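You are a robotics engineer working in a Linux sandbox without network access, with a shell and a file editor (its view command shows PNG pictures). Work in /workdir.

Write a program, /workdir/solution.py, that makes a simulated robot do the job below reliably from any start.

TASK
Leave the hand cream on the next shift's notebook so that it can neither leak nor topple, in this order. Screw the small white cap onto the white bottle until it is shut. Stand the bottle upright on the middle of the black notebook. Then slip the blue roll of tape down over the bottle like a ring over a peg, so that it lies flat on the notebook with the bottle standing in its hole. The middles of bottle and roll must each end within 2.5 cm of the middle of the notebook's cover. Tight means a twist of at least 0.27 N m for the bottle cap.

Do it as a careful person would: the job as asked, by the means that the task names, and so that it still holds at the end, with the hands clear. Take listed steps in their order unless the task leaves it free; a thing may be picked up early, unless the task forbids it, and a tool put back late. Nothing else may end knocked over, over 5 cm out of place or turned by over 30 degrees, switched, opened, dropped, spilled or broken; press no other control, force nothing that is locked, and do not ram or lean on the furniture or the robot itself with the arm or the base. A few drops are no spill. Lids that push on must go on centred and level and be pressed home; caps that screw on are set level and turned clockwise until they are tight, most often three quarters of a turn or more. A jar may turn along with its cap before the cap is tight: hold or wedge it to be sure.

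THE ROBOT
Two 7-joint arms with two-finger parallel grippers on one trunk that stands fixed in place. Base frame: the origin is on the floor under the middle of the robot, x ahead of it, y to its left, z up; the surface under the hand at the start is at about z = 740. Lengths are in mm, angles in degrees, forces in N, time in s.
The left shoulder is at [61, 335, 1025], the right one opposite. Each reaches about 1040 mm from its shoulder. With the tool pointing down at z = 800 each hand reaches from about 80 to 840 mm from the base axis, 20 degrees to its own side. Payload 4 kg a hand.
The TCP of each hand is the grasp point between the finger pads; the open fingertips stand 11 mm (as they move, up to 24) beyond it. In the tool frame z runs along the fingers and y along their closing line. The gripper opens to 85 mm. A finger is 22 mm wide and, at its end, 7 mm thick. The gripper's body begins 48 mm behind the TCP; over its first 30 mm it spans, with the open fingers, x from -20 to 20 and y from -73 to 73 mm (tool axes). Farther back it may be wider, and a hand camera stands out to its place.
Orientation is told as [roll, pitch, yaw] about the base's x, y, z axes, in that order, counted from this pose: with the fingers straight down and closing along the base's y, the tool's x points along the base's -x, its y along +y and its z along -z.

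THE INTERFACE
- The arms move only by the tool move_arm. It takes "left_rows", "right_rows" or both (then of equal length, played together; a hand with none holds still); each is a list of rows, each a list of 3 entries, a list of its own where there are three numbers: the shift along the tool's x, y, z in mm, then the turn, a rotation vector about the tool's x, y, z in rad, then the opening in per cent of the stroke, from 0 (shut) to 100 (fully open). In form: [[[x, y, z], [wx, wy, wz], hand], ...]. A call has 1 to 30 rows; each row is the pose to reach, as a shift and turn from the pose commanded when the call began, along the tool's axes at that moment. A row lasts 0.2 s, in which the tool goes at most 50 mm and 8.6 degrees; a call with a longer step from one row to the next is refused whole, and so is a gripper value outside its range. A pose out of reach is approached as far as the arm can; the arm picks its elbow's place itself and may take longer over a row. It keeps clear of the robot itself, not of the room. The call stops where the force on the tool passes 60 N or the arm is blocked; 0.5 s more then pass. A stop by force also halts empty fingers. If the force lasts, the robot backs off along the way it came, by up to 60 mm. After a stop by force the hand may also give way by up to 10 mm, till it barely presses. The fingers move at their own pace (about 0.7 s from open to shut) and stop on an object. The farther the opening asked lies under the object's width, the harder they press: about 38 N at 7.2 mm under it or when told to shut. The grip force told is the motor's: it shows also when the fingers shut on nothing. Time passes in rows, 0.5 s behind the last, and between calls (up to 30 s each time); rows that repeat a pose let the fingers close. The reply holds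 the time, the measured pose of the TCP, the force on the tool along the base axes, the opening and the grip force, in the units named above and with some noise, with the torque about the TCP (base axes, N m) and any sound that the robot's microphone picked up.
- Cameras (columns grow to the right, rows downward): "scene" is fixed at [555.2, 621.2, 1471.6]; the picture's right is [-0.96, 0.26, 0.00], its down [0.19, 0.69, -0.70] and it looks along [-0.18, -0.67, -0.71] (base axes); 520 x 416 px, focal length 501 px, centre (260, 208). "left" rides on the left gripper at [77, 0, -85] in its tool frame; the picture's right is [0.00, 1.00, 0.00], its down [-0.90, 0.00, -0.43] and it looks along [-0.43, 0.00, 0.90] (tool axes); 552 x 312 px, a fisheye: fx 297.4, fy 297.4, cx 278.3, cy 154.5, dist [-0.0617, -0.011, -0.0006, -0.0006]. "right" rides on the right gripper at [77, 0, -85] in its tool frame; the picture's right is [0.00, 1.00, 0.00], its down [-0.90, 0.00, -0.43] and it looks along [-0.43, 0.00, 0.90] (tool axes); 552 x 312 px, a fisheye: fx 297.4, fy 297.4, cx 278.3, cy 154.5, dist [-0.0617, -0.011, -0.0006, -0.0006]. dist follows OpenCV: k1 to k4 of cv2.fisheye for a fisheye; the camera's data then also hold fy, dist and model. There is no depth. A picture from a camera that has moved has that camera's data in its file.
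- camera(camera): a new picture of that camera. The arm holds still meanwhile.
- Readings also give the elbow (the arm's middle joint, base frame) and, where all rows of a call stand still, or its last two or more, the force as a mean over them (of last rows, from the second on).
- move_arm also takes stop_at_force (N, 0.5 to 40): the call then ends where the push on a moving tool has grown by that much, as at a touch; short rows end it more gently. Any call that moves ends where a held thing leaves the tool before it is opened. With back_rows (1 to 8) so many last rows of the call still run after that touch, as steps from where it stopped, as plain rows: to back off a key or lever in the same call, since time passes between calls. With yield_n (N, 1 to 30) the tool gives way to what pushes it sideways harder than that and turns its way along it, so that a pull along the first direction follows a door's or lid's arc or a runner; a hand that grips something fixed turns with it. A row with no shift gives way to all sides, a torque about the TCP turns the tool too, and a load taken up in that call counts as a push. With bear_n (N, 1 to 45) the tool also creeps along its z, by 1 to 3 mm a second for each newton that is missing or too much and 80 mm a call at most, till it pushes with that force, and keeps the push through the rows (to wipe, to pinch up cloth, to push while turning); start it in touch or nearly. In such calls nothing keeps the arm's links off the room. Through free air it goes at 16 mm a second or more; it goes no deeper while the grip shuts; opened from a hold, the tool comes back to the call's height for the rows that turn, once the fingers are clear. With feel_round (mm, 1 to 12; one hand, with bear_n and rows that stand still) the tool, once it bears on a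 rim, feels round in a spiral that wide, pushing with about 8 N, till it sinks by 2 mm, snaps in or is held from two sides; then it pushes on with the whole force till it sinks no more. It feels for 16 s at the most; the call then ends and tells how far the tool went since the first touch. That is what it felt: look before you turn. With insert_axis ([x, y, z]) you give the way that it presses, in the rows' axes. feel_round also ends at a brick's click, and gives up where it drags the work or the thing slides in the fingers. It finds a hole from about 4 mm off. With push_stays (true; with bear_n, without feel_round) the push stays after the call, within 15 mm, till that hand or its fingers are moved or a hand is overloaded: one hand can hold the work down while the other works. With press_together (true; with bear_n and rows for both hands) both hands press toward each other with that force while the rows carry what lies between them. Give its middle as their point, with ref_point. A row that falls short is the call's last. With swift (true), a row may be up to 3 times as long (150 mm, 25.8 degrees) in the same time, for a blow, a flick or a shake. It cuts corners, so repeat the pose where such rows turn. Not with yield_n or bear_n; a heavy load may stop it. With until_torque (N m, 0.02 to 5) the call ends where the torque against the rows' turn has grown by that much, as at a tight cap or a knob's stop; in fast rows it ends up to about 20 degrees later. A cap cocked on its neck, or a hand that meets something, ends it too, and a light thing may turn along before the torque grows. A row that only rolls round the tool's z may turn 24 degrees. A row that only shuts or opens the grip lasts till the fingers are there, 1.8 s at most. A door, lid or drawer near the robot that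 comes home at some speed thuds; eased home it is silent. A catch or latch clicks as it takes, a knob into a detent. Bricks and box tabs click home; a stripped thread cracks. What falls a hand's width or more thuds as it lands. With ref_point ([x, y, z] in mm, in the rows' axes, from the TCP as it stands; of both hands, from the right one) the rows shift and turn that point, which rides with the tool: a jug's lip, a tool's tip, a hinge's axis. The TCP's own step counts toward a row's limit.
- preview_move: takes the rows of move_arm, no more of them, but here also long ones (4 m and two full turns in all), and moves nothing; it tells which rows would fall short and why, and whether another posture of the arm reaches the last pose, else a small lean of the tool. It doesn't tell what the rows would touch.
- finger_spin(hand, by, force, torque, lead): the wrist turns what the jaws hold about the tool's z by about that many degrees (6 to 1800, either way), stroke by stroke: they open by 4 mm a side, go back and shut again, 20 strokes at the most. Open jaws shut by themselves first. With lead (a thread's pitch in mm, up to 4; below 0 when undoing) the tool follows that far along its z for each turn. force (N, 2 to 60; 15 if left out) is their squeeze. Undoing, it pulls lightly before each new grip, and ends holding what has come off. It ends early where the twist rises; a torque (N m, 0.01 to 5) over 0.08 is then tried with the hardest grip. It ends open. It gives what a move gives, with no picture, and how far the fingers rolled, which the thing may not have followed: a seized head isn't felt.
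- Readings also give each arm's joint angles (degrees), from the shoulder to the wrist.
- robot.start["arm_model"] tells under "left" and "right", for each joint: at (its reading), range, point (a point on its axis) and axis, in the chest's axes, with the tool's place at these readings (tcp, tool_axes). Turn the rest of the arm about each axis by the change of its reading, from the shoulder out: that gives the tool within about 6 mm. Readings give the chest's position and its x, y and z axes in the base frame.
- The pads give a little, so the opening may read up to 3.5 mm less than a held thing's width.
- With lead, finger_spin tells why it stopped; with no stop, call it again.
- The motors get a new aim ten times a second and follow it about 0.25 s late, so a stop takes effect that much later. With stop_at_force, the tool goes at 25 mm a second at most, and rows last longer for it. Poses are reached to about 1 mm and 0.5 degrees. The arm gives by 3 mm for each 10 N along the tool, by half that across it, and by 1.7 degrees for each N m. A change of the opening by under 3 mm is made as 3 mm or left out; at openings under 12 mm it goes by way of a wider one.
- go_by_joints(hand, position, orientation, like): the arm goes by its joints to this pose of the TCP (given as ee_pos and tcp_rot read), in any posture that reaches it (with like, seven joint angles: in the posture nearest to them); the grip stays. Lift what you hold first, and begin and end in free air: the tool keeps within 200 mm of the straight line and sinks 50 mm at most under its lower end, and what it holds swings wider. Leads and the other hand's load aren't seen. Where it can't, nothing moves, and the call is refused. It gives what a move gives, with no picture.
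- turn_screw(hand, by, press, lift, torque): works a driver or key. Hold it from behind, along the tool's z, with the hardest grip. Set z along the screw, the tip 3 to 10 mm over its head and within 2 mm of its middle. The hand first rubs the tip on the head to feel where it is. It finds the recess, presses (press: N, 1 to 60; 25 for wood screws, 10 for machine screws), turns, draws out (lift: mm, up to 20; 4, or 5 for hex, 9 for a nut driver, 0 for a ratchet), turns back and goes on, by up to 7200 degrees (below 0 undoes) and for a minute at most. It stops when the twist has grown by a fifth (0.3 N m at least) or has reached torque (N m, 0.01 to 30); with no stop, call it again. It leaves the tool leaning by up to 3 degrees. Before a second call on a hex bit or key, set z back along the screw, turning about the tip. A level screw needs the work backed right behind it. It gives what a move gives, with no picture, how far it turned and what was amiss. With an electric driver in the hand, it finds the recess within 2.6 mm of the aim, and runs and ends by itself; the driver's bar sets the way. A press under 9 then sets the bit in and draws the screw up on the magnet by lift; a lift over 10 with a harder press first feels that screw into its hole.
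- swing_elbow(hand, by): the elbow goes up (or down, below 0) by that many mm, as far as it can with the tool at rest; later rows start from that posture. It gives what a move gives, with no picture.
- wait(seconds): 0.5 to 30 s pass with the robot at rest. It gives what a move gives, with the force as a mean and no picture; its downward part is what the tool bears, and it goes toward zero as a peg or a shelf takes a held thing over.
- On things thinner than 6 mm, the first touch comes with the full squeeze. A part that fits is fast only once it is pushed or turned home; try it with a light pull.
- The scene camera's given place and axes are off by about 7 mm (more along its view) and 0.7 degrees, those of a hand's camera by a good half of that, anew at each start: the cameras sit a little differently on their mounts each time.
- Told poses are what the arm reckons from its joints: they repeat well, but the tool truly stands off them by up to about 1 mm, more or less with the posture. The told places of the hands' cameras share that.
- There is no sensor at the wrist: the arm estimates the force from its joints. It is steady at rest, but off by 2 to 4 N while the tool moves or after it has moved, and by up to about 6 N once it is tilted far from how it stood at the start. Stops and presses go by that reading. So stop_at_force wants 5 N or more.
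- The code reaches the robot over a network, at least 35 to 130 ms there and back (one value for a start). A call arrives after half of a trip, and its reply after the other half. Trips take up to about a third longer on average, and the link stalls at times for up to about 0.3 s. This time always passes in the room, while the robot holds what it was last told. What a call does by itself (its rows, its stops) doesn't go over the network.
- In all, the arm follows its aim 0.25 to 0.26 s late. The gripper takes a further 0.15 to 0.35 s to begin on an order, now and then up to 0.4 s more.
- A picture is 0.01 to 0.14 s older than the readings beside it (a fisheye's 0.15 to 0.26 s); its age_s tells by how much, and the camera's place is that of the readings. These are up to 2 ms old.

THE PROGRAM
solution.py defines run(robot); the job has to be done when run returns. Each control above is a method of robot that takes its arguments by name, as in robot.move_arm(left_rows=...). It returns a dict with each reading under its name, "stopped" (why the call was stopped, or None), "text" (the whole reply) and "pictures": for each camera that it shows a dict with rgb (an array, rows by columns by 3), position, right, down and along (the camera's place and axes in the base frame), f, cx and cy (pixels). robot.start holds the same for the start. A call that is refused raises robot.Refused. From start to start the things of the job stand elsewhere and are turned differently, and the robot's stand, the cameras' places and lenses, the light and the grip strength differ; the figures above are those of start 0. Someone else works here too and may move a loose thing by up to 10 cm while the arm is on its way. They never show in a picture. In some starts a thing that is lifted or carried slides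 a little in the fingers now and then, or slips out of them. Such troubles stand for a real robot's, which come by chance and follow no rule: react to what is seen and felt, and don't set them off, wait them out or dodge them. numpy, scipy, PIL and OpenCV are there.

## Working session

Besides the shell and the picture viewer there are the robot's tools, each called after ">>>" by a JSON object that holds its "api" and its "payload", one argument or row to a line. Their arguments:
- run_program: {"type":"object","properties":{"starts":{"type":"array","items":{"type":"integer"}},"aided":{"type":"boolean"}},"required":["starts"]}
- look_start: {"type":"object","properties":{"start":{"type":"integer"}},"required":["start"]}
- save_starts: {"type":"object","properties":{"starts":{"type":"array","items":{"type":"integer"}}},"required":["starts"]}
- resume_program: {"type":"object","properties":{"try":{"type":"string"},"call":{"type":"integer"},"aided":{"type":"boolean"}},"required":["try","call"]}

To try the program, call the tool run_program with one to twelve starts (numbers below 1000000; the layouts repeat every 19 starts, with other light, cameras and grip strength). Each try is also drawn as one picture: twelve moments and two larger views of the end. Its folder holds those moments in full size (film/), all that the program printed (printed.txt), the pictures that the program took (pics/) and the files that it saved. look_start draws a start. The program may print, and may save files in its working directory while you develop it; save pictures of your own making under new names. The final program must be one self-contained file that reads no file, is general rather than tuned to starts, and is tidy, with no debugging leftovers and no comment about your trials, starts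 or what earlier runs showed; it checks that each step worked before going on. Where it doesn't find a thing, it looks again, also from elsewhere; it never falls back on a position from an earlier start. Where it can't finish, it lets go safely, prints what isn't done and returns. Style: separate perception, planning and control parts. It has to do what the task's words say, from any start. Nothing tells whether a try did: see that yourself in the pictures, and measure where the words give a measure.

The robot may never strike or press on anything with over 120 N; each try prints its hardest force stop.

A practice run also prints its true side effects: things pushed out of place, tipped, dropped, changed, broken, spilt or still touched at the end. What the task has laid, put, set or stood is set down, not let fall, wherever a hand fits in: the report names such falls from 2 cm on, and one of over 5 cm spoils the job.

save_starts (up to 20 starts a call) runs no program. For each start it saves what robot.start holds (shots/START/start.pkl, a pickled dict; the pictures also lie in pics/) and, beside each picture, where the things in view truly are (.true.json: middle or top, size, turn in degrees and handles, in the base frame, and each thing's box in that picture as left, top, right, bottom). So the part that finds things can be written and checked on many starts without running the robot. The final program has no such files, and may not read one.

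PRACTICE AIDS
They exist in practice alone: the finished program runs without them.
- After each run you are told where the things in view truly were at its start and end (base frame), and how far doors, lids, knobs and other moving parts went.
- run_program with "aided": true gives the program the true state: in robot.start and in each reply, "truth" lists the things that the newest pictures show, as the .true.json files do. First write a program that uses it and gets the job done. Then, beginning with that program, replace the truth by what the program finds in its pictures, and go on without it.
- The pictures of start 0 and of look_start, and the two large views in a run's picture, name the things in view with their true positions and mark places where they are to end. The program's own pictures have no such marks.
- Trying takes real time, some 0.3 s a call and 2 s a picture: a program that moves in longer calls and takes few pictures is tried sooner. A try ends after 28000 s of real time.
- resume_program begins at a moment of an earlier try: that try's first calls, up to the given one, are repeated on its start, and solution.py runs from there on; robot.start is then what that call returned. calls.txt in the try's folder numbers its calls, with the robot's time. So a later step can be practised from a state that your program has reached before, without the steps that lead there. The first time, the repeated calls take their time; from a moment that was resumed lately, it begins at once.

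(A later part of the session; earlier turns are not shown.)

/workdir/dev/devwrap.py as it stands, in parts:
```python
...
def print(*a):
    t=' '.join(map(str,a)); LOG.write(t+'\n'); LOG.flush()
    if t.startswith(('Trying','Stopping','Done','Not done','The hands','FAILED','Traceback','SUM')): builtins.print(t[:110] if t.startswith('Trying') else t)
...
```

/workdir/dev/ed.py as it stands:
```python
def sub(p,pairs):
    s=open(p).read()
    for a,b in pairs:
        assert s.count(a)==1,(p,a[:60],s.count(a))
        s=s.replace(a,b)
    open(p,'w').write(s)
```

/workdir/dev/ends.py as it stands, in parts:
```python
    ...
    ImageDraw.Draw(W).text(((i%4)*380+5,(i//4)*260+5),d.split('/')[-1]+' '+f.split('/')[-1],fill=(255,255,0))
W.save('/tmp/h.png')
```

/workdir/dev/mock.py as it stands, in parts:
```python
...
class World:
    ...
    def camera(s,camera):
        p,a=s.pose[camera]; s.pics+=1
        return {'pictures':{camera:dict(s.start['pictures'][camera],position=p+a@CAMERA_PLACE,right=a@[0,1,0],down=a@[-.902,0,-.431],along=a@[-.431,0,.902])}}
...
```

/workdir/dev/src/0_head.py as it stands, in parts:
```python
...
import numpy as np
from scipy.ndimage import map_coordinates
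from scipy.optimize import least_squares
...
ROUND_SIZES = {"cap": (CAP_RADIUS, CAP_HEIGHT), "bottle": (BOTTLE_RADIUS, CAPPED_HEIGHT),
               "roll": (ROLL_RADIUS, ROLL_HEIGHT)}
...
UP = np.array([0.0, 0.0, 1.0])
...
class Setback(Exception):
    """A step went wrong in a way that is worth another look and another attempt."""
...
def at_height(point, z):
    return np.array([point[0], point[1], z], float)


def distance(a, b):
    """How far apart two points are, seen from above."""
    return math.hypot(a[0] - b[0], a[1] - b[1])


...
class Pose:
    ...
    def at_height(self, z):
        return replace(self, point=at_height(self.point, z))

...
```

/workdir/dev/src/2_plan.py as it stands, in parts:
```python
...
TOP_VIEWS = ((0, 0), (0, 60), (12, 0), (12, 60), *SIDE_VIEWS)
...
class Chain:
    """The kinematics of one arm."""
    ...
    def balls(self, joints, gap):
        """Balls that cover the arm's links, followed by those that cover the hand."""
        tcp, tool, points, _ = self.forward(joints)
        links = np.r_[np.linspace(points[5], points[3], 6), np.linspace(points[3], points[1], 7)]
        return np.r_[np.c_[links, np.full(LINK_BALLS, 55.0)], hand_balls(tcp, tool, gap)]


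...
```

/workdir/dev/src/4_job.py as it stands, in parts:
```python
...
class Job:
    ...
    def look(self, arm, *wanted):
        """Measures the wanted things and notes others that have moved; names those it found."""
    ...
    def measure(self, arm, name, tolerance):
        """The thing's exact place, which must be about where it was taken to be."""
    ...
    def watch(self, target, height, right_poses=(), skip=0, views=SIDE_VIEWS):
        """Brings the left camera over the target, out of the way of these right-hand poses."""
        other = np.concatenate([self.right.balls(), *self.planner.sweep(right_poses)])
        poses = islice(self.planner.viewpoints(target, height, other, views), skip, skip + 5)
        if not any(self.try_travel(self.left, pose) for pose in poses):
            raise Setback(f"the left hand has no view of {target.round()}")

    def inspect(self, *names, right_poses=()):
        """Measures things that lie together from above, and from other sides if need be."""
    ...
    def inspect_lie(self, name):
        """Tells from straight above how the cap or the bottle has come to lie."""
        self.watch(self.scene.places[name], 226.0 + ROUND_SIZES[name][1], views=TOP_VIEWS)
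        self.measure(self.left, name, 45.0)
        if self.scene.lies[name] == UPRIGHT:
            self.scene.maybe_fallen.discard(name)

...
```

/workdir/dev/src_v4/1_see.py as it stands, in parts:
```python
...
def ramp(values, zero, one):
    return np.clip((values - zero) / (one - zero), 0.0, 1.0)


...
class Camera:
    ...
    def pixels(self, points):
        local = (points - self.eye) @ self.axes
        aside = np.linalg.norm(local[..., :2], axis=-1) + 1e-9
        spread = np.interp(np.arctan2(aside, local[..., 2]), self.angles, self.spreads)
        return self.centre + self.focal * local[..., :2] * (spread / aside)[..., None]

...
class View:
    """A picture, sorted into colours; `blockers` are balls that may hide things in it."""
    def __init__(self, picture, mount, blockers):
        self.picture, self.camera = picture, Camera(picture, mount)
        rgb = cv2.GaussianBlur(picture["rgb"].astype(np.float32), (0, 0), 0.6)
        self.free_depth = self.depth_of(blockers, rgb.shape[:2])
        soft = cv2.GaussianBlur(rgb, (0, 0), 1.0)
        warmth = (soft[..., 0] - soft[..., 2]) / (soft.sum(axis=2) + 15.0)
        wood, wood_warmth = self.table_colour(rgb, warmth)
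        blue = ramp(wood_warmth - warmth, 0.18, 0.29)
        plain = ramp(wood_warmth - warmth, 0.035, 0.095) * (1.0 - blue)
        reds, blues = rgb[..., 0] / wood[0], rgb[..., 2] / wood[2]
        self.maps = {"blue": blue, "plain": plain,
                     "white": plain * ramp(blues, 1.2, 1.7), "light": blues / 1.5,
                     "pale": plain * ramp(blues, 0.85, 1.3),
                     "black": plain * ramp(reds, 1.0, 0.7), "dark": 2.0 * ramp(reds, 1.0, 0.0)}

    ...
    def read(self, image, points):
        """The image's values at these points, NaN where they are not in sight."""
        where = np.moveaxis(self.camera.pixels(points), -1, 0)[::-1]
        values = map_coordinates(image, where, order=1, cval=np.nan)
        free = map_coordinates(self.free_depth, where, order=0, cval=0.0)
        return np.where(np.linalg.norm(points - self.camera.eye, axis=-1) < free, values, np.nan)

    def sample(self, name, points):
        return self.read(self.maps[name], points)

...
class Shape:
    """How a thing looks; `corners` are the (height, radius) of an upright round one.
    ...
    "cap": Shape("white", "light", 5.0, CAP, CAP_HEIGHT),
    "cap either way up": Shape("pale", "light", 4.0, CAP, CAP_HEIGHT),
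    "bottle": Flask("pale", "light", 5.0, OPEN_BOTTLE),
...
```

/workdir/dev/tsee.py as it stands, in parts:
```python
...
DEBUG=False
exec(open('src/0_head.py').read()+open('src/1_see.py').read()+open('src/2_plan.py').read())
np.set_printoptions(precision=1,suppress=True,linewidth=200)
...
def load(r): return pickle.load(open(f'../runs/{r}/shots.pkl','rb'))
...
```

```bash
cd /workdir/dev; cat tend.py; cat build.sh; cat lg.sh; ls /workdir/runs | tail -30; ls /workdir/runs/022_start120
```

```text
import pickle,os,sys,warnings,numpy as np
warnings.simplefilter('ignore')
DEBUG=False
exec(''.join(open(f'src/{f}').read() for f in('0_head.py','1_see.py','2_plan.py')))
np.set_printoptions(precision=1,suppress=True,linewidth=200)
st=pickle.load(open('../shots/0/start.pkl','rb'))
CH={h:Chain(st['arm_model'][h],np.array(st['chest position'])) for h in('left','right')}
for r in sorted(os.listdir('../runs')):
    if r<'011' or not os.path.exists(f'../runs/{r}/shots.pkl'): continue
    for i,s in enumerate(pickle.load(open(f'../runs/{r}/shots.pkl','rb'))):
        if 'ring_bottle>inspect' not in s['tag']: continue
        b=np.concatenate([CH[h].balls(np.array(s['read'][h+'_joint angles']),s['read'][h+'_finger_gap']) for h in CH])
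        v=View(s['pic'],s['mount'],b); T=s['truth']['bottle']; foot=at_height(T['centre'],753.)
        lean=np.degrees(np.arctan2(distance(v.camera.eye,foot),v.camera.eye[2]-753))
        sc=Scene(**{k:x for k,x in s["scene"].items() if k in Scene.__dataclass_fields__}); sc.turns.setdefault("notebook",s["truth"]["notebook"]["yaw"]); sc.maybe_fallen=set(); f=find(v,"bottle",sc); g=match(v,SHAPES["ringed bottle"],sc); out=[str(f and round(distance(f.foot,foot),1)),str(g and round(distance(g.foot,foot),1))]
        for sh in ():
            f=refine(v,sh,foot+[2,2,0]); out.append(f'{distance(f.foot,foot):4.1f} {f.score:.2f} {f.support:.2f}')
        print(r,i,round(lean),' | '.join(out))
#!/bin/bash
cd /workdir/dev
if [ "$1" = final ]; then cat src/*.py | grep -v 'if DEBUG' > ../solution.py; else cat src/*.py devwrap.py > ../solution.py; fi
python -m py_compile ../solution.py && wc -l ../solution.py
#!/bin/bash
# lg.sh run from to [width]
awk -v a=$2 -v b=$3 '/^[0-9]+ /{n=$1} n>=a&&n<=b' ../runs/$1/log.txt | sed -E "s/ q \[[^]]*\]//; s/\[\"(left|right) joints allow[^\"]*\",? ?//; s/; the commanded pose.*//; s/(shut_bottle|stand_bottle|ring_bottle)>//; s/try_travel>//; s/\.0([],])/\1/g; s/, /,/g" | grep -v 'travel go [lr].*[0-9] *$' | cut -c1-${4:-170}
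017_start1007
017_start1008
017_start1009
017_start1010
017_start1011
017_start1012
018_start1013
018_start1014
018_start1015
018_start1016
018_start1017
018_start1018
018_start1019
018_start2020
018_start2021
018_start2022
018_start2023
018_start2024
019_start1017
020_start1017
021_start104
021_start105
021_start107
021_start98
022_start120
022_start121
022_start122
022_start123
022_start124
022_start125
calls.pkl
calls.txt
film
film.png
log.txt
pics
printed.txt
shots.pkl
solution.py
```

```bash
cd /workdir/dev; export OMP_NUM_THREADS=1 OPENBLAS_NUM_THREADS=1; cat devwrap.py | head -90; python - <<'E'
import pickle,numpy as np
S=pickle.load(open('../runs/022_start120/shots.pkl','rb'))
for i in (20,21,22,23,24,25):
    s=S[i]; print(i,s['tag'],s['truth'].get('cap'))
E
```

```text
# ================= development wrapper (not part of the final program) =================
import pickle, traceback, builtins, inspect as _insp
DEBUG=True
np.set_printoptions(precision=1,suppress=True,linewidth=200)
NAMES={'hand cream bottle':'bottle','bottle cap':'cap','masking tape':'roll','notebook':'notebook'}
LOG=open('log.txt','w'); CALLS=[]; SHOTS=[]; KNOWN={}
def print(*a):
    t=' '.join(map(str,a)); LOG.write(t+'\n'); LOG.flush()
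    if t.startswith(('Trying','Stopping','Done','Not done','The hands','FAILED','Traceback','SUM')): builtins.print(t[:110] if t.startswith('Trying') else t)
def where(): return '>'.join(f.function for f in _insp.stack(0)[::-1] if f.frame.f_locals.get('self').__class__ is Job and f.function!='work')
_call=Rig.call
def call(self,name,**a):
    w=where()
    try: r=_call(self,name,**a)
    except Setback as e: print('  REFUSED',w,name,e); raise
    rd={k:v for k,v in self.readings.items() if k.startswith(('left_','right_','time'))}
    CALLS.append(dict(name=name,where=w,args={k:v for k,v in a.items()},read=rd,stopped=r.get('stopped')))
    for t in r.get('truth') or []:
        n=NAMES[t['name']]; o=KNOWN.get(n); KNOWN[n]=t
        if o and (np.abs(np.array(o['centre'])-t['centre']).max()>1.5 or abs(o['tilt']-t['tilt'])>1): print('      T',n,t['centre'],'tilt',t['tilt'],'yaw',t['yaw'])
    if name=='camera':
        SHOTS.append(dict(tag=w,n=len(CALLS),hand=a['camera'],pic=dict(r['pictures'][a['camera']]),truth=dict(KNOWN),read=rd,mount=JOB.mounts.get(a['camera'],np.zeros(6)),scene=pickle.loads(pickle.dumps(JOB.scene.__dict__))))
        print(len(CALLS),'PIC',len(SHOTS)-1,a['camera'],w)
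    elif name!='wait':
        h='left' if ('left_rows' in a or a.get('hand')=='left') else 'right'
        extra=[l for l in r['text'].split('\n') if not l.startswith(('left_','right_','chest','time','left joints','right joints','stopped'))]
        print(len(CALLS),w,name[:2],h[0],r.get('time'),r.get(h+'_ee_pos'),r.get(h+'_tcp_rot'),'F',r.get(h+'_wrist_force'),'gap',r.get(h+'_finger_gap'),'q',[round(v) for v in r.get(h+'_joint angles')],r['stopped'] or '',extra or '')
    return r
Rig.call=call
_note=Scene.note
def note(self,name,foot,turn=0.0,lie='upright'):
    _note(self,name,foot,turn,lie); print('    note',name,foot,*([lie,round(turn)] if lie!='upright' else []),*(['err',foot[:2]-KNOWN[name]['centre'][:2]] if name in KNOWN else []))
Scene.note=note
_init=Job.__init__
def init(self,robot):
    global JOB; JOB=self; _init(self,robot)
Job.__init__=init
_run=run
def run(robot):
    for t in robot.start.get('truth') or []: KNOWN[NAMES[t['name']]]=t
    try: _run(robot)
    except Exception: print('FAILED',traceback.format_exc())
    print('SUM calls',len(CALLS),'pics',len(SHOTS),'time',JOB.rig.readings['time'],'wall',JOB.scene.wall,'mount',JOB.mounts.get('left'),JOB.mounts.get('right'))
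    pickle.dump(SHOTS,open('shots.pkl','wb')); pickle.dump(CALLS,open('calls.pkl','wb'))
20 search>look>view {'name': 'bottle cap', 'centre': [476.0, -93.0, 747.0], 'size': [30.0, 30.0, 14.0], 'yaw': -122.0, 'tilt': 180, 'foot_top_z': [740.0, 754.0]}
21 check_lies>inspect_lie>measure>look>view {'name': 'bottle cap', 'centre': [476.0, -93.0, 747.0], 'size': [30.0, 30.0, 14.0], 'yaw': -122.0, 'tilt': 180, 'foot_top_z': [740.0, 754.0]}
22 check_lies>inspect_lie>measure>look>view {'name': 'bottle cap', 'centre': [476.0, -93.0, 747.0], 'size': [30.0, 30.0, 14.0], 'yaw': -122.0, 'tilt': 180, 'foot_top_z': [740.0, 754.0]}
23 search>look>view {'name': 'bottle cap', 'centre': [476.0, -93.0, 747.0], 'size': [30.0, 30.0, 14.0], 'yaw': -122.0, 'tilt': 180, 'foot_top_z': [740.0, 754.0]}
24 search>look>view {'name': 'bottle cap', 'centre': [476.0, -93.0, 747.0], 'size': [30.0, 30.0, 14.0], 'yaw': -122.0, 'tilt': 180, 'foot_top_z': [740.0, 754.0]}
25 check_lies>inspect_lie>measure>look>view {'name': 'bottle cap', 'centre': [476.0, -93.0, 747.0], 'size': [30.0, 30.0, 14.0], 'yaw': -122.0, 'tilt': 180, 'foot_top_z': [740.0, 754.0]}
```

```bash
cd /workdir/dev; cat src/2_plan.py
```

```text
# ----------------------------------------------------------------------------------
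# Planning
# ----------------------------------------------------------------------------------

SIDE_DIP = 22.0         # flat enough for the capping hand, steep enough to clear the table
SIDE_GRIP_HEIGHT = 48.0
SIDE_GRIP_DEPTH = 8.0   # the bottle's axis lies this far beyond the TCP
SIDE_APPROACH, WATCH_HEIGHT = 95.0, 240.0
BOTTLE_LIFT = 15.0      # low, so that a bottle that slips has not far to fall
ROLL_DIP = 45.0         # the lean keeps the hand's linkage off the bottle
ROLL_GRIP_HEIGHT = 27.5
ROLL_IN_HAND = (8.0, 45.0)      # its middle from the TCP, along the fingers' heading and across it
BOTTLE_IN_ROLL = (12.0, 53.0)   # the same for the bottle, which so keeps off the finger in the hole
ROLL_APPROACH = 70.0
ROLL_LIFT = CAPPED_HEIGHT + 40.0
STROKE, STROKE_START = 60.0, 15.0   # the capping hand starts so far round from the holding hand
CAP_GRIP_HEIGHT = 26.2  # the fingertips stay just above the cap's lower edge
TIP_LIFT, TIP_AZIMUTHS = 30.0, (-100, -70, -130, 70, 100, 40, -160)
SIDE_VIEWS = ((20, 0), (35, 0), (30, 80), (45, 0), (25, 160), (42, 100), (55, 0))   # lean, extra height
TOP_VIEWS = ((0, 0), (0, 60), (12, 0), (12, 60), *SIDE_VIEWS)
JOINT_MARGIN, LINK_BALLS = 12.0, 13
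CRAMPED = -0.3          # the lowest mark that will do where there is little choice
TRAVEL_FLOOR, TRAVEL_ROOM = TABLE_Z + 100.0, 25.0
CLEAR_Z = TABLE_Z + 160.0
CAMERA_PLACE = np.array([77.0, 0.0, -85.0])


@dataclass(frozen=True)
class Tipping:
    """A grip that turns a fallen thing, so that the side toward the hand's azimuth comes up."""
    middle: tuple   # of the thing, in the tool frame
    before: tuple   # the height of that middle, and the hand's dip
    after: tuple

    def pose(self, foot, azimuth, height, dip):
        pose = Pose(foot + height * UP, azimuth, dip)
        return pose.shifted(-pose.axes @ self.middle)

    def take(self, foot, azimuth):
        return self.pose(foot, azimuth, *self.before)

    def put(self, foot, azimuth):
        return self.pose(foot, azimuth, *self.after)


CAP_FROM_BACK = Tipping((4.4, 0.0, 22.5), (7.0, 122.0), (15.0, 34.0))
CAP_FROM_SIDE = Tipping((-2.0, 0.0, 17.7), (15.0, 100.0), (12.5, 34.0))
BOTTLE_FROM_SIDE = Tipping((0.0, 0.0, 9.7), (19.0, 112.0), (42.0, 22.0))
BOTTLE_LYING = Tipping((0.0, 0.0, 17.0), (19.0, 90.0), (19.0, 90.0))


def hand_balls(tcp, tool, gap):
    """Balls (x, y, z, radius) that cover a hand and its wrist."""
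    half, back = gap / 2.0, fingertip_reach(gap) - 24.5
    balls = [(0, 0, -70, 24), (0, 0, -125, 42), (0, 0, -165, 44), (0, 0, -210, 46),
             (0, 0, -260, 48), (-42, 0, -97, 20), (-42, 0, -113, 20), (80, 0, -98, 28)]
    for side in (-1, 1):
        balls += [(0, side * (half + 4), 13 + back, 11), (0, side * (half + 5), back - 5, 12),
                  (0, side * (half + 13), back - 24, 17), (0, side * (half / 2 + 36), -45, 17),
                  (0, side * (half / 12 + 54), -66, 17), (0, side * 25, -82, 22),
                  (58, side * 30, -165, 28)]
    balls = np.array(balls, float)
    return np.c_[tcp + balls[:, :3] @ tool.T, balls[:, 3]]


def ball_gap(a, b):
    apart = np.linalg.norm(a[:, None, :3] - b[None, :, :3], axis=2)
    return float((apart - a[:, None, 3] - b[None, :, 3]).min())


class Chain:
    """The kinematics of one arm."""

    DOWN_POSTURE = np.array([0.0, 40.0, -22.0, 90.0, 20.0, 60.0, 0.0])
    SIDE_POSTURE = np.array([0.0, 55.0, -18.0, 105.0, 70.0, -50.0, 0.0])
    SOLVED_JOINTS = [0, 1, 3, 4, 5, 6]

    def __init__(self, model, chest):
        self.zero = np.array(model["at"])
        self.points = np.array(model["point"]) + chest
        self.axes = np.array(model["axis"])
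        self.axes /= np.linalg.norm(self.axes, axis=1, keepdims=True)
        self.tcp = np.array(model["tcp"]) + chest
        self.tool = np.array(model["tool_axes"]).T
        self.low, self.high = np.array(model["range"]).T

    def forward(self, joints):
        """The TCP, the tool's axes, and a point and the axis of each joint."""
        turns = Rotation.from_rotvec(self.axes * np.radians(joints - self.zero)[:, None])
        turn, shift, points, axes = np.eye(3), np.zeros(3), [], []
        for point, axis, own in zip(self.points, self.axes, turns.as_matrix()):
            points.append(turn @ point + shift)
            axes.append(turn @ axis)
            shift = shift + turn @ (point - own @ point)
            turn = turn @ own
        return turn @ self.tcp + shift, turn @ self.tool, np.array(points), np.array(axes)

    def solve(self, pose, seed=None):
        """Elbow-up joint angles that reach the pose, or None."""
        if seed is None:
            seed = self.DOWN_POSTURE if pose.dip > 60.0 else self.SIDE_POSTURE
        joints, goal = np.array(seed, float), pose.axes
        for _ in range(40):
            tcp, tool, points, axes = self.forward(joints)
            error = np.r_[(pose.point - tcp) / 300.0,
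                          Rotation.from_matrix(goal @ tool.T).as_rotvec()]
            if np.linalg.norm(error) < 2e-3:
                return (joints + 180.0) % 360.0 - 180.0
            rates = np.c_[np.cross(axes, tcp - points) / 300.0, axes][self.SOLVED_JOINTS]
            step = np.linalg.solve(rates @ rates.T + 2e-3 * np.eye(6), rates @ error)
            step[:-1] *= min(1.0, 0.4 / (np.abs(step[:-1]).max() + 1e-9))
            joints[self.SOLVED_JOINTS] += np.degrees(step)
        return None

    def margin(self, joints):
        """How far a posture is from the joints' ends, a straight elbow and a straight wrist."""
        if joints is None:
            return -math.inf
        ends = np.minimum(joints - self.low, self.high - joints).min()
        return min(ends, joints[3] - 12.0, abs(joints[5]) - 8.0, 95.0 - joints[1])

    def allows(self, joints):
        return (joints is not None and 15.0 < joints[3] < 135.0
                and np.minimum(joints - self.low, self.high - joints).min() > 5.0)

    def balls(self, joints, gap):
        """Balls that cover the arm's links, followed by those that cover the hand."""
        tcp, tool, points, _ = self.forward(joints)
        links = np.r_[np.linspace(points[5], points[3], 6), np.linspace(points[3], points[1], 7)]
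        return np.r_[np.c_[links, np.full(LINK_BALLS, 55.0)], hand_balls(tcp, tool, gap)]


class Planner:
    """Chooses poses that the arms reach with ease, and ways that touch nothing."""

    def __init__(self, chains, scene):
        self.chains, self.scene = chains, scene
        self.random = np.random.default_rng(0)

    def clearance(self, balls, spare=(), other=None):
        """The least gap to the wall, the trunk, the other arm and the things not spared."""
        centres, radii = balls[:, :3], balls[:, 3]
        gaps = [(self.scene.wall - centres[:, 0] - radii).min(),
                (np.linalg.norm(centres[:, :2], axis=1) - 80.0 - radii).min()]
        for name in self.scene.places.keys() - spare:
            aside, top = self.scene.beyond(name, centres)
            above = centres[:, 2] - top
            gaps.append((np.hypot(np.maximum(aside, 0.0), np.maximum(above, 0.0)) - radii).min())
        if other is not None:
            gaps.append(ball_gap(balls, other) - 10.0)
        return min(gaps)

    def ease(self, hand, poses, gap, spare=(), other=None):
        """A mark for a run of poses, up to 1 (easy); below 0 joints or room run short."""
        chain, joints, mark = self.chains[hand], None, 1.0
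        for pose in poses:
            last, joints = joints, chain.solve(pose, joints)
            if joints is None or (last is not None and np.abs(joints - last).max() > 120.0):
                return -math.inf
            room = self.clearance(chain.balls(joints, gap), spare, other)
            mark = min(mark, (chain.margin(joints) - JOINT_MARGIN) / 20.0, (room - 4.0) / 12.0)
        return mark

    def route(self, hand, joints, goal, gap, spare, other):
        """Postures that lead to the goal, keeping off everything and high over the table."""
        chain = self.chains[hand]
        end = chain.solve(goal)
        if chain.margin(end) < 3.0:
            raise NoWay(f"the {hand} hand does not reach {goal.point.round()}")

        def room(posture):
            balls = chain.balls(posture, gap)
            lowest = (balls[:, 2] - balls[:, 3]).min()
            return np.array([self.clearance(balls, spare, other), lowest - TRAVEL_FLOOR])

        if room(end)[0] < 0.0:
            raise NoWay(f"the {hand} hand has no room at {goal.point.round()}")
        ends = [(posture, room(posture) - 3.0) for posture in (joints, end)]

        def clear(posture):
            needed = np.minimum(*(had + [0.3 * np.abs(posture - at)[:6].max(), 0.0] for at, had in ends))
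            return (room(posture) >= np.minimum(needed, TRAVEL_ROOM)).all()

        for vias in self.detours(chain, joints, end):
            legs = list(zip([joints, *vias], [*vias, end]))
            if all(map(clear, vias)) and all(all(map(clear, pieces(*leg, 5.0))) for leg in legs):
                return [posture for leg in legs for posture in pieces(*leg, 35.0)]
        raise NoWay(f"the {hand} hand has no clear way to {goal.point.round()}")

    def detours(self, chain, start, end):
        """Postures to go by: none, then ones above the ends, then ever farther random ones."""
        yield []
        poses = [pose_of(*chain.forward(posture)[:2]) for posture in (start, end)]
        for back, rise in ((0, 0), (0, 70), (0, 140), (100, 70), (100, 140)):
            top = max(pose.point[2] for pose in poses) + rise
            vias = [chain.solve(pose.at_height(top).shifted([-back, 0.0, 0.0]), seed)
                    for pose, seed in zip(poses, (start, end))]
            if all(chain.allows(via) for via in vias):
                yield vias
        for spread in np.linspace(4.0, 36.0, 900):
            shares = np.sort(self.random.uniform(0.0, 1.0, self.random.integers(1, 3)))
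            vias = [self.random.normal(start + share * (end - start), spread) for share in shares]
            if all(chain.allows(via) for via in vias):
                yield vias

    def retreat(self, pose):
        """The two poses by which an open hand draws back along its fingers and then rises."""
        rise = max(self.scene.surface(pose.point) + 82.0 - pose.point[2], 0.0)
        back = pose.drawn_back(rise / math.sin(math.radians(pose.dip)))
        return back, back.at_height(max(back.point[2], CLEAR_Z))

    def stations(self):
        """(hand, pose) for each look that a search of the table takes, the best ones first."""
        x = self.scene.wall - 340.0
        for y, azimuth in ((-350, 90), (-520, 90), (-430, 130), (-400, 40), (-180, 90)):
            yield "right", Pose(np.array([x, y, 1000.0]), azimuth, 55.0)
        for y, azimuth in ((330, 80), (90, 60), (520, 90), (200, 110), (-40, 90), (200, 20), (330, 350)):
            yield "left", Pose(np.array([x, y, 1040.0]), azimuth)

    def parkings(self, other):
        """Poses in which the left hand can wait, clear of these balls."""
        for y in np.arange(200.0, 700.0, 90.0):
            pose = Pose(np.array([self.scene.wall - 340.0, y, 1020.0]), 80.0)
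            if self.ease("left", [pose], 85.0, other=other) >= 1.0:
                yield pose

    def viewpoints(self, target, height, other, views):
        """Poses from which the left camera, about `height` over the target, has a free view of it."""
        for lean, rise in views:
            for azimuth in (80, 50, 110, 20, 140, 350):
                eye = target + (height + rise) * (UP + math.tan(math.radians(lean)) * heading(azimuth))
                camera = Pose(eye, azimuth, 70.0 + lean)
                pose = camera.shifted(-camera.axes @ CAMERA_PLACE)
                sight = np.c_[np.linspace(eye, target, 12)[:-3], np.full(9, 10.0)]
                if ball_gap(sight, other) > 0.0 and self.ease("left", [pose], 85.0, other=other) > 0.4:
                    yield pose

    def mount_views(self, other):
        """Poses of the left hand over the cap, turned so as to show up its camera's mount."""
        poses = []
        for azimuth, aside in ((80, 0.0), (350, -30.0), (260, 35.0)):
            under = self.scene.places["cap"] + aside * heading(azimuth + 90)
            options = [Pose(under + rise * UP, azimuth + turn)
                       for rise in (110.0, 170.0) for turn in (0, 30, -30)]
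            poses += [pose for pose in options if self.ease("left", [pose], 85.0, other=other) > 0.3][:1]
        return poses

    def sweep(self, poses):
        """Balls that cover the right arm, its hand open or shut, in each of these poses."""
        chain = self.chains["right"]
        postures = [chain.solve(pose) for pose in poses]
        return ([hand_balls(pose.point, pose.axes, 25.0) for pose in poses]
                + [chain.balls(joints, 85.0) for joints in postures if joints is not None])

    def left_ease(self, name, poses, other):
        """A mark for poses in which the left hand handles a thing on the table or the notebook."""
        on_book = self.scene.beyond_book(self.scene.places[name]) <= 0.0
        gap = 2.0 * ROUND_SIZES[name][0] + 18.0
        return self.ease("left", poses, gap, (name, "notebook") if on_book else (name,), other)

    def left_reaches(self, name, poses, approach, other, least):
        """Whether the left hand can come in along its fingers to each of these poses."""
        return all(self.left_ease(name, [pose, pose.drawn_back(approach)], other) >= least for pose in poses)

    def cap_grip(self, other):
        """How the left hand takes the upright cap, or None if it cannot."""
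        options = []
        for azimuth in range(-100, 181, 20):
            pose = Pose(self.scene.places["cap"] + CAP_GRIP_HEIGHT * UP, azimuth)
            mark = self.left_ease("cap", [pose.shifted(rise * UP) for rise in (0, 50, 110)], other)
            options.append((mark, mark - abs(azimuth - 70) / 400.0, pose))
        return best(options)

    def cap_moves(self, other):
        """(grip, first azimuth, spot, last azimuth) for each way to tip the fallen cap."""
        foot, turn, lie = self.scene.places["cap"], self.scene.turns["cap"], self.scene.lies["cap"]
        if lie == ON_SIDE:
            top = self.scene.cap_top
            firsts = [first for first in (turn, turn + 180.0)
                      if top is None or heading(first) @ heading(top) > 0.0]
            return product([CAP_FROM_SIDE], firsts, [foot], TIP_AZIMUTHS)
        lasts = [last for last in TIP_AZIMUTHS
                 if self.left_ease("cap", [CAP_FROM_SIDE.take(foot, last)], other) >= 0.2]
        return product([CAP_FROM_BACK], (*TIP_AZIMUTHS, -40, 0), [foot], lasts)

    def bottle_moves(self, other):
        """The same for the fallen bottle; if need be it is first laid the right way round."""
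        foot, neck = self.scene.places["bottle"], self.scene.turns["bottle"]
        spots = [spot for spot in self.free_spots() if self.bottle_room(spot) >= 40.0][:25]
        yield from product([BOTTLE_FROM_SIDE], [neck], [foot, *spots], TIP_AZIMUTHS[:3])
        for spot, last in product(spots, TIP_AZIMUTHS[:3]):
            poses = [BOTTLE_FROM_SIDE.take(spot, last), BOTTLE_FROM_SIDE.put(spot, last)]
            if self.left_reaches("bottle", poses, 110.0, other, 0.3):
                yield from ((BOTTLE_LYING, neck + flip, spot, last + flip) for flip in (0.0, 180.0))

    def tipping(self, name, other):
        """Poses in which the left hand turns a fallen thing, and the spot where it ends; or None."""
        foot = self.scene.places[name]
        moves = self.cap_moves(other) if name == "cap" else self.bottle_moves(other)
        for least, (grip, first, spot, last) in product((0.0, CRAMPED), moves):
            take, put = grip.take(foot, first), grip.put(spot, last)
            if not self.left_reaches(name, (take, put), 100.0, other, least):
                continue
            for turn in sorted(((last - first) % 360.0, (last - first) % -360.0), key=abs):
                swing = [grip.take(foot + share * (spot - foot) + TIP_LIFT * UP, first + share * turn)
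                         for share in np.linspace(0.0, 1.0, 4)]
                run = [take.drawn_back(90.0), take, *swing, put.shifted(TIP_LIFT * UP), put]
                stops = [*run, *self.retreat(put)]
                way = [a.toward(b, share) for a, b in zip(stops, stops[1:]) for share in (0.3, 0.6, 1.0)]
                if self.left_ease(name, way, other) >= least:
                    return run, spot
        return None

    def cap_within_reach(self, other):
        return self.cap_grip(other) and (self.scene.lies["cap"] == UPRIGHT or self.tipping("cap", other))

    def side_grips(self, foot):
        """(mark, pose) for each way the right hand can hold a bottle standing there."""
        grips = []
        for azimuth in range(10, 141, 10):
            pose = side_grip(foot, azimuth)
            grips.append((self.ease("right", side_approach(pose)[::-1], 85.0, spare=("bottle",)), pose))
        return [(mark, pose) for mark, pose in grips if mark >= 0.0]

    def can_watch(self, grip):
        """Whether the left camera can watch the bottle while the right hand comes in to this grip."""
        sweep = np.concatenate(self.sweep(side_approach(grip)))
        return any(self.viewpoints(grip.point, WATCH_HEIGHT, sweep, SIDE_VIEWS))

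    def capping_ease(self, foot, hold):
        """A mark for how well the left hand can fetch the cap and screw it on there."""
        over = Pose(foot + 100.0 * UP, hold.azimuth)
        run = [over.turned(STROKE_START - turn) for turn in np.linspace(0.0, STROKE, 4)]
        mark = min(self.ease("left", run, 40.0, ("bottle",)),
                   self.ease("left", [pose.shifted(60.0 * UP) for pose in run], 85.0, ("bottle",)))
        if mark < 0.0:
            return mark
        left, right = self.chains["left"], self.chains["right"]
        holder = right.balls(right.solve(hold), 2 * BOTTLE_RADIUS)
        mark = min(mark, ball_gap(left.balls(left.solve(over), 40.0), holder[:LINK_BALLS]) / 40.0 - 1.0)
        then = Planner(self.chains, replace(self.scene, places={**self.scene.places, "bottle": foot}))
        if mark >= 0.0 and "cap" in self.scene.places and not then.cap_within_reach(holder):
            return -1.0
        return mark

    def bottle_grip(self):
        """How the right hand takes the bottle: if possible so that it can be capped there."""
        foot = self.scene.places["bottle"]
        grips = sorted(self.side_grips(foot), key=lambda grip: abs(grip[1].azimuth - 75) / 200 - grip[0])
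        poses = [pose for _, pose in grips if self.can_watch(pose)]
        if not poses:
            raise Setback("the right hand cannot take the bottle where it stands")
        fitting = (pose for pose in poses if self.scene.cap_tight or self.capping_ease(foot, pose) >= 0.0)
        return next(fitting, poses[0])

    def free_spots(self):
        """Free places for the bottle on the table: the nearest first, and those it gets to low."""
        here = self.scene.places["bottle"]
        spots = [np.array([x, y, TABLE_Z])
                 for x in self.scene.wall - np.arange(160.0, 481.0, 40.0)
                 for y in np.arange(0.0, 420.0, 40.0)]
        spots = [spot for spot in spots
                 if self.bottle_room(spot) >= 25.0 and self.scene.beyond_book(spot) > 0.0]
        return sorted(spots, key=lambda spot: distance(spot, here) + 8.0 * self.bottle_lift(here, spot))

    def capping_place(self, hold):
        """A free place, and the hold there, at which the bottle can be capped."""
        here = self.scene.places["bottle"]
        for foot in self.free_spots():
            for azimuth in (80, 60, 100):
                pose = side_grip(foot, azimuth)
                if (self.ease("right", [pose], 85.0, spare=("bottle",)) >= 0.5
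                        and self.capping_ease(foot, pose) >= 0.3
                        and self.carry_ease(hold, pose, self.bottle_lift(here, foot)) >= CRAMPED):
                    return foot, pose
        raise Unfinished("there is no place at which both hands can work on the bottle")

    def bottle_room(self, foot):
        """How far a bottle standing there is from the notebook's edge, the cap and the roll."""
        gaps = [self.scene.beyond(name, foot)[0] - 25.0
                for name in ("cap", "roll") if name in self.scene.places]
        return min([abs(self.scene.beyond_book(foot)), *gaps]) - BOTTLE_RADIUS

    def bottle_lift(self, start, end):
        """The height of the TCP at which the bottle passes over what lies on its way."""
        tops = [start[2], end[2]]
        for name in self.scene.places.keys() - {"bottle"}:
            aside, top = self.scene.beyond(name, np.linspace(start, end, 30))
            if aside.min() < BOTTLE_RADIUS + 18.0:
                tops.append(top)
        return side_grip(at_height(end, max(tops) + BOTTLE_LIFT), 0.0).point[2]

    def carry_ease(self, start, end, z):
        return self.ease("right", level_run(start, end, z), 2 * BOTTLE_RADIUS, ("bottle",))

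    def bottle_placing(self, hold, foot):
        """How the right hand stands the bottle that it holds on this place."""
        lift = self.bottle_lift(self.scene.places["bottle"], foot)
        options = []
        for mark, pose in self.side_grips(foot):
            mark = min(mark, self.carry_ease(hold, pose, lift) - CRAMPED)
            options.append((mark, mark - abs(pose.azimuth - hold.azimuth) / 200.0, pose))
        pose = best(options)
        if pose is None:
            raise Unfinished("the right hand cannot stand the bottle on the notebook")
        return pose

    def roll_holds(self, foot, side, offset, spare):
        """(mark, pose) for each way the right hand can hold a roll lying about there."""
        holds = []
        for azimuth in range(0, 151, 15):
            pose = roll_grip(foot, azimuth, side, offset)
            run = [pose.drawn_back(ROLL_APPROACH), pose, pose.shifted(120.0 * UP)]
            holds.append((self.ease("right", run, 45.0, spare), pose))
        return [(mark, pose) for mark, pose in holds if mark >= 0.0]

    def roll_transfer(self):
        """The roll's side of the hand, the pose that takes it and the one that lays it down."""
        roll, bottle, middle = (self.scene.places[name] for name in ("roll", "bottle", "notebook"))
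        under = ("notebook",) if self.scene.beyond_book(roll) <= ROLL_RADIUS else ()
        options = []
        for side in (1, -1):
            takes = self.roll_holds(roll, side, ROLL_IN_HAND, ("roll", *under))
            lays = self.roll_holds(bottle, side, BOTTLE_IN_ROLL, ("roll", "bottle", "notebook"))
            for (take_mark, take), (lay_mark, lay) in product(takes, lays):
                turn = abs(take.azimuth - lay.azimuth) + abs(lay.azimuth - 80.0)
                off_middle = distance(lay.point, roll_grip(middle, lay.azimuth, side).point)
                liking = min(take_mark, lay_mark) - turn / 300.0 - off_middle / 40.0
                options.append((liking, side, take, lay))
        for _, side, take, lay in sorted(options, key=lambda option: -option[0]):
            run = level_run(take, lay, lay.point[2] + ROLL_LIFT)
            if self.ease("right", run, 20.0, ("roll", "bottle")) >= CRAMPED:
                return side, take, lay
        raise Setback("the right hand cannot bring the roll to the bottle")


def best(options):
    """The best liked of the (mark, liking, pose) options that will do, or None."""
    possible = [option for option in options if option[0] >= 0.0]
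    return max(possible, key=lambda option: option[1])[2] if possible else None


def pieces(start, end, step):
    """A move by the joints, cut up so that no joint but the last turns by more than `step`."""
    turns = np.abs(end - start)
    count = math.ceil(max(turns[:6].max(), turns[6] / 3.5) / step)
    return np.linspace(start, end, count + 1)[1:] if turns.max() > 0.2 else []


def level_run(start, end, z, count=8):
    return [start.toward(end, share).at_height(z) for share in np.linspace(0.0, 1.0, count)]


def pose_of(tcp, tool):
    """The pose with level jaws that is nearest to these tool axes."""
    azimuth = math.degrees(math.atan2(tool[0, 1], -tool[1, 1]))
    dip = math.degrees(math.atan2(-tool[2, 2], tool[2, 0]))
    return Pose(np.array(tcp, float), azimuth, dip)


def side_grip(foot, azimuth):
    return Pose(foot + SIDE_GRIP_HEIGHT * UP, azimuth, SIDE_DIP).drawn_back(SIDE_GRIP_DEPTH)


def side_approach(grip):
    """The poses by which a hand comes down and then in to a side grip."""
    back = grip.drawn_back(SIDE_APPROACH)
    return [back.shifted(60.0 * UP), back, grip]


def foot_in(hold):
    """The foot of the bottle that a side grip holds."""
    return hold.drawn_back(-SIDE_GRIP_DEPTH).point - SIDE_GRIP_HEIGHT * UP


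def roll_grip(foot, azimuth, side, offset=ROLL_IN_HAND):
    """The hold on a roll's wall with the roll to the left (1) or right (-1) of the hand."""
    toward_foot = offset[0] * heading(azimuth) + side * offset[1] * heading(azimuth + 90.0)
    return Pose(foot - toward_foot + ROLL_GRIP_HEIGHT * UP, azimuth, ROLL_DIP)
```

```bash
cd /workdir/dev; export OMP_NUM_THREADS=1 OPENBLAS_NUM_THREADS=1; nproc; cat > capset.py <<'E'
# collects the left-camera shots (aided runs) in which the cap lies loose on the table
import pickle,os,sys,warnings,numpy as np,collections
warnings.simplefilter('ignore')
DEBUG=False
exec(''.join(open(f'src/{f}').read() for f in('0_head.py','1_see.py','2_plan.py')))
st=pickle.load(open('../shots/0/start.pkl','rb'))
CH={h:Chain(st['arm_model'][h],np.array(st['chest position'])) for h in('left','right')}
out=[]
for r in sorted(os.listdir('../runs')):
    if not os.path.exists(f'../runs/{r}/shots.pkl'): continue
    try: S=pickle.load(open(f'../runs/{r}/shots.pkl','rb'))
    except Exception as e: print(r,e); continue
    for i,s in enumerate(S):
        T=s.get('truth',{}).get('cap')
        if not T or s['hand']!='left' or 'scene' not in s or 'mount' not in s: continue
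        if T['foot_top_z'][0]>756: continue
        if not any(k in s['tag'] for k in('look','calibrate')): continue
        if 'lies' not in s['scene']: continue
        b=np.concatenate([CH[h].balls(np.array(s['read'][h+'_joint angles']),s['read'][h+'_finger_gap']) for h in CH])
        out.append(dict(run=r,i=i,tag=s['tag'],pic=s['pic'],mount=s['mount'],balls=b,scene=s['scene'],truth=s['truth']))
print(len(out),collections.Counter(round(o['truth']['cap']['tilt']/90) for o in out))
print(collections.Counter((o['run'],round(o['truth']['cap']['tilt']/90)) for o in out if o['truth']['cap']['tilt']>30))
pickle.dump(out,open('/tmp/capset.pkl','wb'))
E
python capset.py
```

```text
1
517 Counter({0: 423, 2: 72, 1: 22})
Counter({('022_start120', 2): 64, ('014_start57', 1): 6, ('014_start62', 1): 5, ('014_start58', 1): 3, ('021_start98', 1): 3, ('022_start124', 2): 3, ('021_start105', 1): 2, ('021_start107', 2): 2, ('021_start104', 2): 1, ('021_start104', 1): 1, ('021_start105', 2): 1, ('021_start107', 1): 1, ('021_start98', 2): 1, ('022_start124', 1): 1})
```

```bash
cd /workdir/dev; export OMP_NUM_THREADS=1 OPENBLAS_NUM_THREADS=1; cat > capcrop.py <<'E'
import pickle,os,sys,warnings,numpy as np
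warnings.simplefilter('ignore')
DEBUG=False
exec(''.join(open(f'src/{f}').read() for f in('0_head.py','1_see.py','2_plan.py')))
D=pickle.load(open('/tmp/capset.pkl','rb'))
tiles=[]; n120=0
for d in D:
    T=d['truth']['cap']
    if T['tilt']<150: continue
    if d['run']=='022_start120' and d['i']>27: continue
    v=View(d['pic'],d['mount'],d['balls']); foot=at_height(T['centre'],T['foot_top_z'][0])
    px=v.camera.pixels(foot+14*UP); dist=np.linalg.norm(v.camera.eye-foot)
    if not np.isfinite(v.sample('plain',(foot+14*UP)[None]))[0]: continue
    R=30*297/dist
    M=np.array([[60/R,0,60-px[0]*60/R],[0,60/R,60-px[1]*60/R]])
    col=[cv2.warpAffine(d['pic']['rgb'],M,(120,120),flags=cv2.INTER_CUBIC)]
    for m in('plain','pale','light'):
        g=cv2.warpAffine(np.clip(v.maps[m]*(255 if m!='light' else 150),0,255).astype(np.uint8),M,(120,120)); col.append(np.dstack([g]*3))
    t=np.concatenate(col,0).copy(); cv2.putText(t,f"{d['run'][-3:]}:{d['i']} {dist:.0f}",(2,12),0,0.42,(255,0,0),1); tiles.append(t)
print(len(tiles))
cv2.imwrite('/tmp/h.png',np.concatenate(tiles[:14],1)[...,::-1])
E
python capcrop.py
```

```text
19
```

View /tmp/h.png

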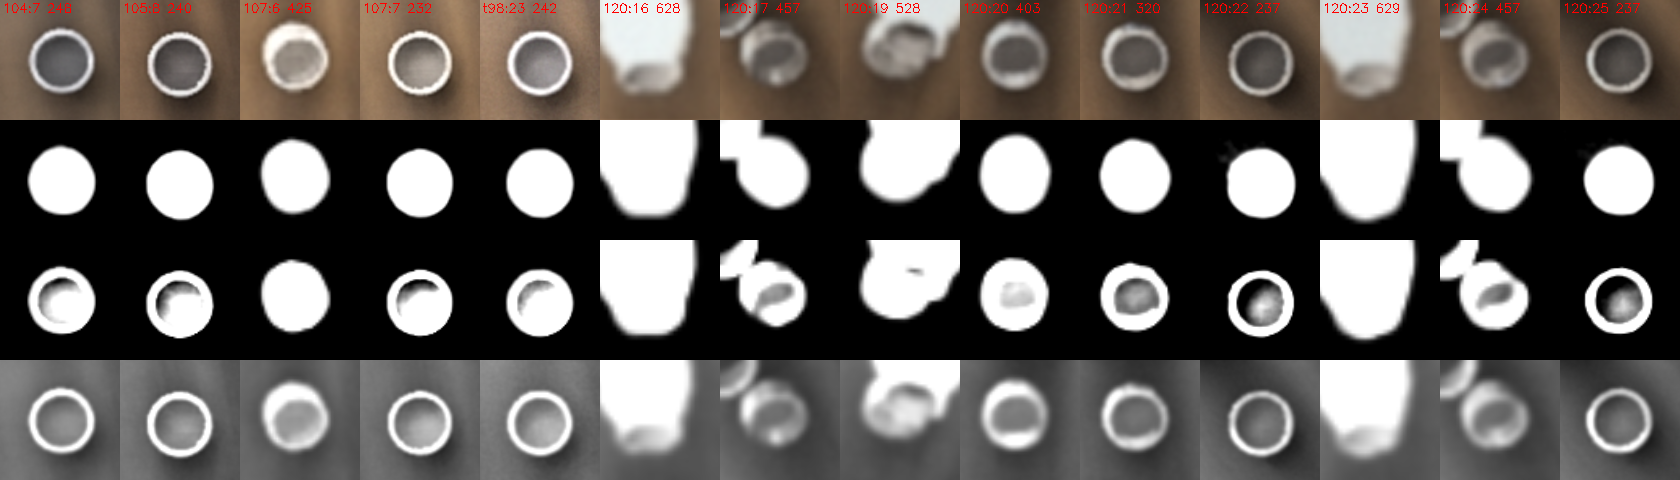

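```bash
cd /workdir/dev; export OMP_NUM_THREADS=1 OPENBLAS_NUM_THREADS=1; rm -rf src_v45; cp -r src src_v45; python - <<'E'
from ed import sub
sub('src/0_head.py',[("from scipy.ndimage import map_coordinates","from scipy.ndimage import binary_fill_holes, map_coordinates")])
sub('src/1_see.py',[('''        self.maps = {"blue": blue, "plain": plain,
                     "white": plain * ramp(blues, 1.2, 1.7), "light": blues / 1.5,
                     "pale": plain * ramp(blues, 0.85, 1.3),
''','''        pale = plain * ramp(blues, 0.85, 1.3)
        self.maps = {"blue": blue, "plain": plain,
                     "white": plain * ramp(blues, 1.2, 1.7), "light": blues / 1.5,
                     "pale": pale, "pale-rimmed": np.maximum(pale, plain * binary_fill_holes(pale > 0.5)),
'''),
('"cap either way up": Shape("pale",','"cap either way up": Shape("pale-rimmed",')])
E
cat > capeval.py <<'E'
import pickle,os,sys,warnings,numpy as np,collections,time
warnings.simplefilter('ignore')
DEBUG=False
def load(d):
    g={'DEBUG':False,'__name__':'__main__'}; exec(''.join(open(f'{d}/{f}').read() for f in('0_head.py','1_see.py')),g); return g
A,B=load(sys.argv[1]),load('src')
D=pickle.load(open('/tmp/capset.pkl','rb')); tally=collections.Counter(); t0=time.time()
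for k,d in enumerate(D):
    T=d['truth']['cap']; want={0:'upright',1:'on its side',2:'upside down'}[round(T['tilt']/90)]
    if d['run']=='022_start120' and d['i']>36: continue
    if want=='upright' and k%2: continue
    res=[]
    for g in(A,B):
        v=g['View'](d['pic'],d['mount'],d['balls']); sc=g['Scene'](**{k:x for k,x in d['scene'].items() if k in g['Scene'].__dataclass_fields__}); sc.maybe_fallen={'cap'}
        f=g['find'](v,'cap',sc)
        e=f and g['distance'](f.foot,T['centre'])
        res.append('none' if f is None else 'FALSE' if e>15 else 'ok' if f.lie==want else 'lie:'+f.lie)
        res.append(f and (round(e,1),round(f.score,2),round(f.support,2)))
    tally[want,res[0],res[2]]+=1
    if res[0]!=res[2] or res[2] not in('ok','none') or (res[2]=='none' and 'inspect_lie' in d['tag']): print(d['run'],d['i'],d['tag'][-32:],want,res)
for k in sorted(tally): print(k,tally[k])
print(time.time()-t0)
E
timeout 560 python capeval.py src_v45
```

```text
013_start57 12 ht>inspect_lie>measure>look>view upright ['none', None, 'none', None]
013_start57 14 es>inspect_lie>measure>look>view upright ['none', None, 'none', None]
013_start57 16 es>inspect_lie>measure>look>view upright ['none', None, 'none', None]
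013_start57 18 es>inspect_lie>measure>look>view upright ['none', None, 'none', None]
013_start57 20 es>inspect_lie>measure>look>view upright ['none', None, 'none', None]
013_start57 22 es>inspect_lie>measure>look>view upright ['none', None, 'none', None]
013_start58 24 search>look>view upright ['lie:on its side', (8.6, 0.99, 0.63), 'lie:on its side', (8.6, 0.99, 0.63)]
014_start57 14 es>inspect_lie>measure>look>view upright ['none', None, 'none', None]
014_start57 39 search>look>view on its side ['lie:upright', (2.3, 0.63, 0.47), 'lie:upright', (2.3, 0.62, 0.47)]
014_start57 40 es>inspect_lie>measure>look>view on its side ['none', None, 'none', None]
014_start57 41 ht>inspect_lie>measure>look>view on its side ['none', None, 'none', None]
014_start57 43 es>inspect_lie>measure>look>view on its side ['none', None, 'none', None]
014_start58 12 ht>inspect_lie>measure>look>view upright ['none', None, 'none', None]
014_start58 38 es>inspect_lie>measure>look>view on its side ['none', None, 'none', None]
014_start62 36 es>inspect_lie>measure>look>view on its side ['none', None, 'none', None]
014_start62 37 ht>inspect_lie>measure>look>view on its side ['none', None, 'none', None]
021_start98 31 es>inspect_lie>measure>look>view upright ['none', None, 'none', None]
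021_start98 56 ip>inspect_lie>measure>look>view on its side ['none', None, 'none', None]
022_start120 22 es>inspect_lie>measure>look>view upside down ['none', None, 'ok', (1.4, 1.0, 0.93)]
022_start120 25 es>inspect_lie>measure>look>view upside down ['none', None, 'ok', (0.5, 1.0, 0.93)]
022_start120 28 es>inspect_lie>measure>look>view upside down ['none', None, 'ok', (1.5, 1.0, 0.95)]
022_start120 31 es>inspect_lie>measure>look>view upside down ['none', None, 'ok', (1.5, 1.0, 0.95)]
022_start120 34 es>inspect_lie>measure>look>view upside down ['none', None, 'ok', (1.6, 1.0, 0.96)]
022_start120 36 search>look>view upside down ['none', None, 'ok', (3.6, 0.89, 0.66)]
('on its side', 'lie:upright', 'lie:upright') 1
('on its side', 'none', 'none') 14
('on its side', 'ok', 'ok') 7
('upright', 'lie:on its side', 'lie:on its side') 1
('upright', 'none', 'none') 36
('upright', 'ok', 'ok') 176
('upside down', 'none', 'none') 9
('upside down', 'none', 'ok') 6
('upside down', 'ok', 'ok') 14
453.10392713546753
```

```bash
cd /workdir/dev; export OMP_NUM_THREADS=1 OPENBLAS_NUM_THREADS=1; python - <<'E'
from ed import sub
sub('src/4_job.py',[('''        """Tells from straight above how the cap or the bottle has come to lie."""
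        self.watch(self.scene.places[name], 226.0 + ROUND_SIZES[name][1], views=TOP_VIEWS)
        self.measure(self.left, name, 45.0)
''','''        """Tells how the cap or the bottle has come to lie, from straight above if it can."""
        known = self.scene.places[name]
        self.watch(known, 226.0 + ROUND_SIZES[name][1], views=TOP_VIEWS)
        if name not in self.look(self.left, name):
            self.inspect(name)
        if distance(known, self.scene.places[name]) > 45.0:
            raise Setback(f"the {name} has moved")
''')])
E
cat > capcrop2.py <<'E'
import pickle,os,sys,warnings,numpy as np
warnings.simplefilter('ignore')
DEBUG=False
exec(''.join(open(f'src/{f}').read() for f in('0_head.py','1_see.py')))
D=pickle.load(open('/tmp/capset.pkl','rb'))
want=[('013_start57',12),('013_start57',14),('014_start57',14),('014_start57',40),('014_start57',41),('014_start57',43),('014_start58',12),('014_start58',38),('014_start62',36),('014_start62',37),('021_start98',31),('021_start98',56)]
tiles=[]
for d in D:
    if (d['run'],d['i']) not in want: continue
    T=d['truth']['cap']; v=View(d['pic'],d['mount'],d['balls']); px=v.camera.pixels(np.array(T['centre']))
    t=d['pic']['rgb'].copy(); cv2.circle(t,(int(px[0]),int(px[1])),28,(255,0,0),1); t=cv2.resize(t,(414,234)); cv2.putText(t,f"{d['run']}:{d['i']} {px.round()}",(2,14),0,0.5,(255,255,0),1); tiles.append(t)
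cv2.imwrite('/tmp/h.png',np.concatenate([np.concatenate(tiles[i:i+4],1) for i in (0,4,8)])[...,::-1])
E
python capcrop2.py
```

```text
(no output)
```

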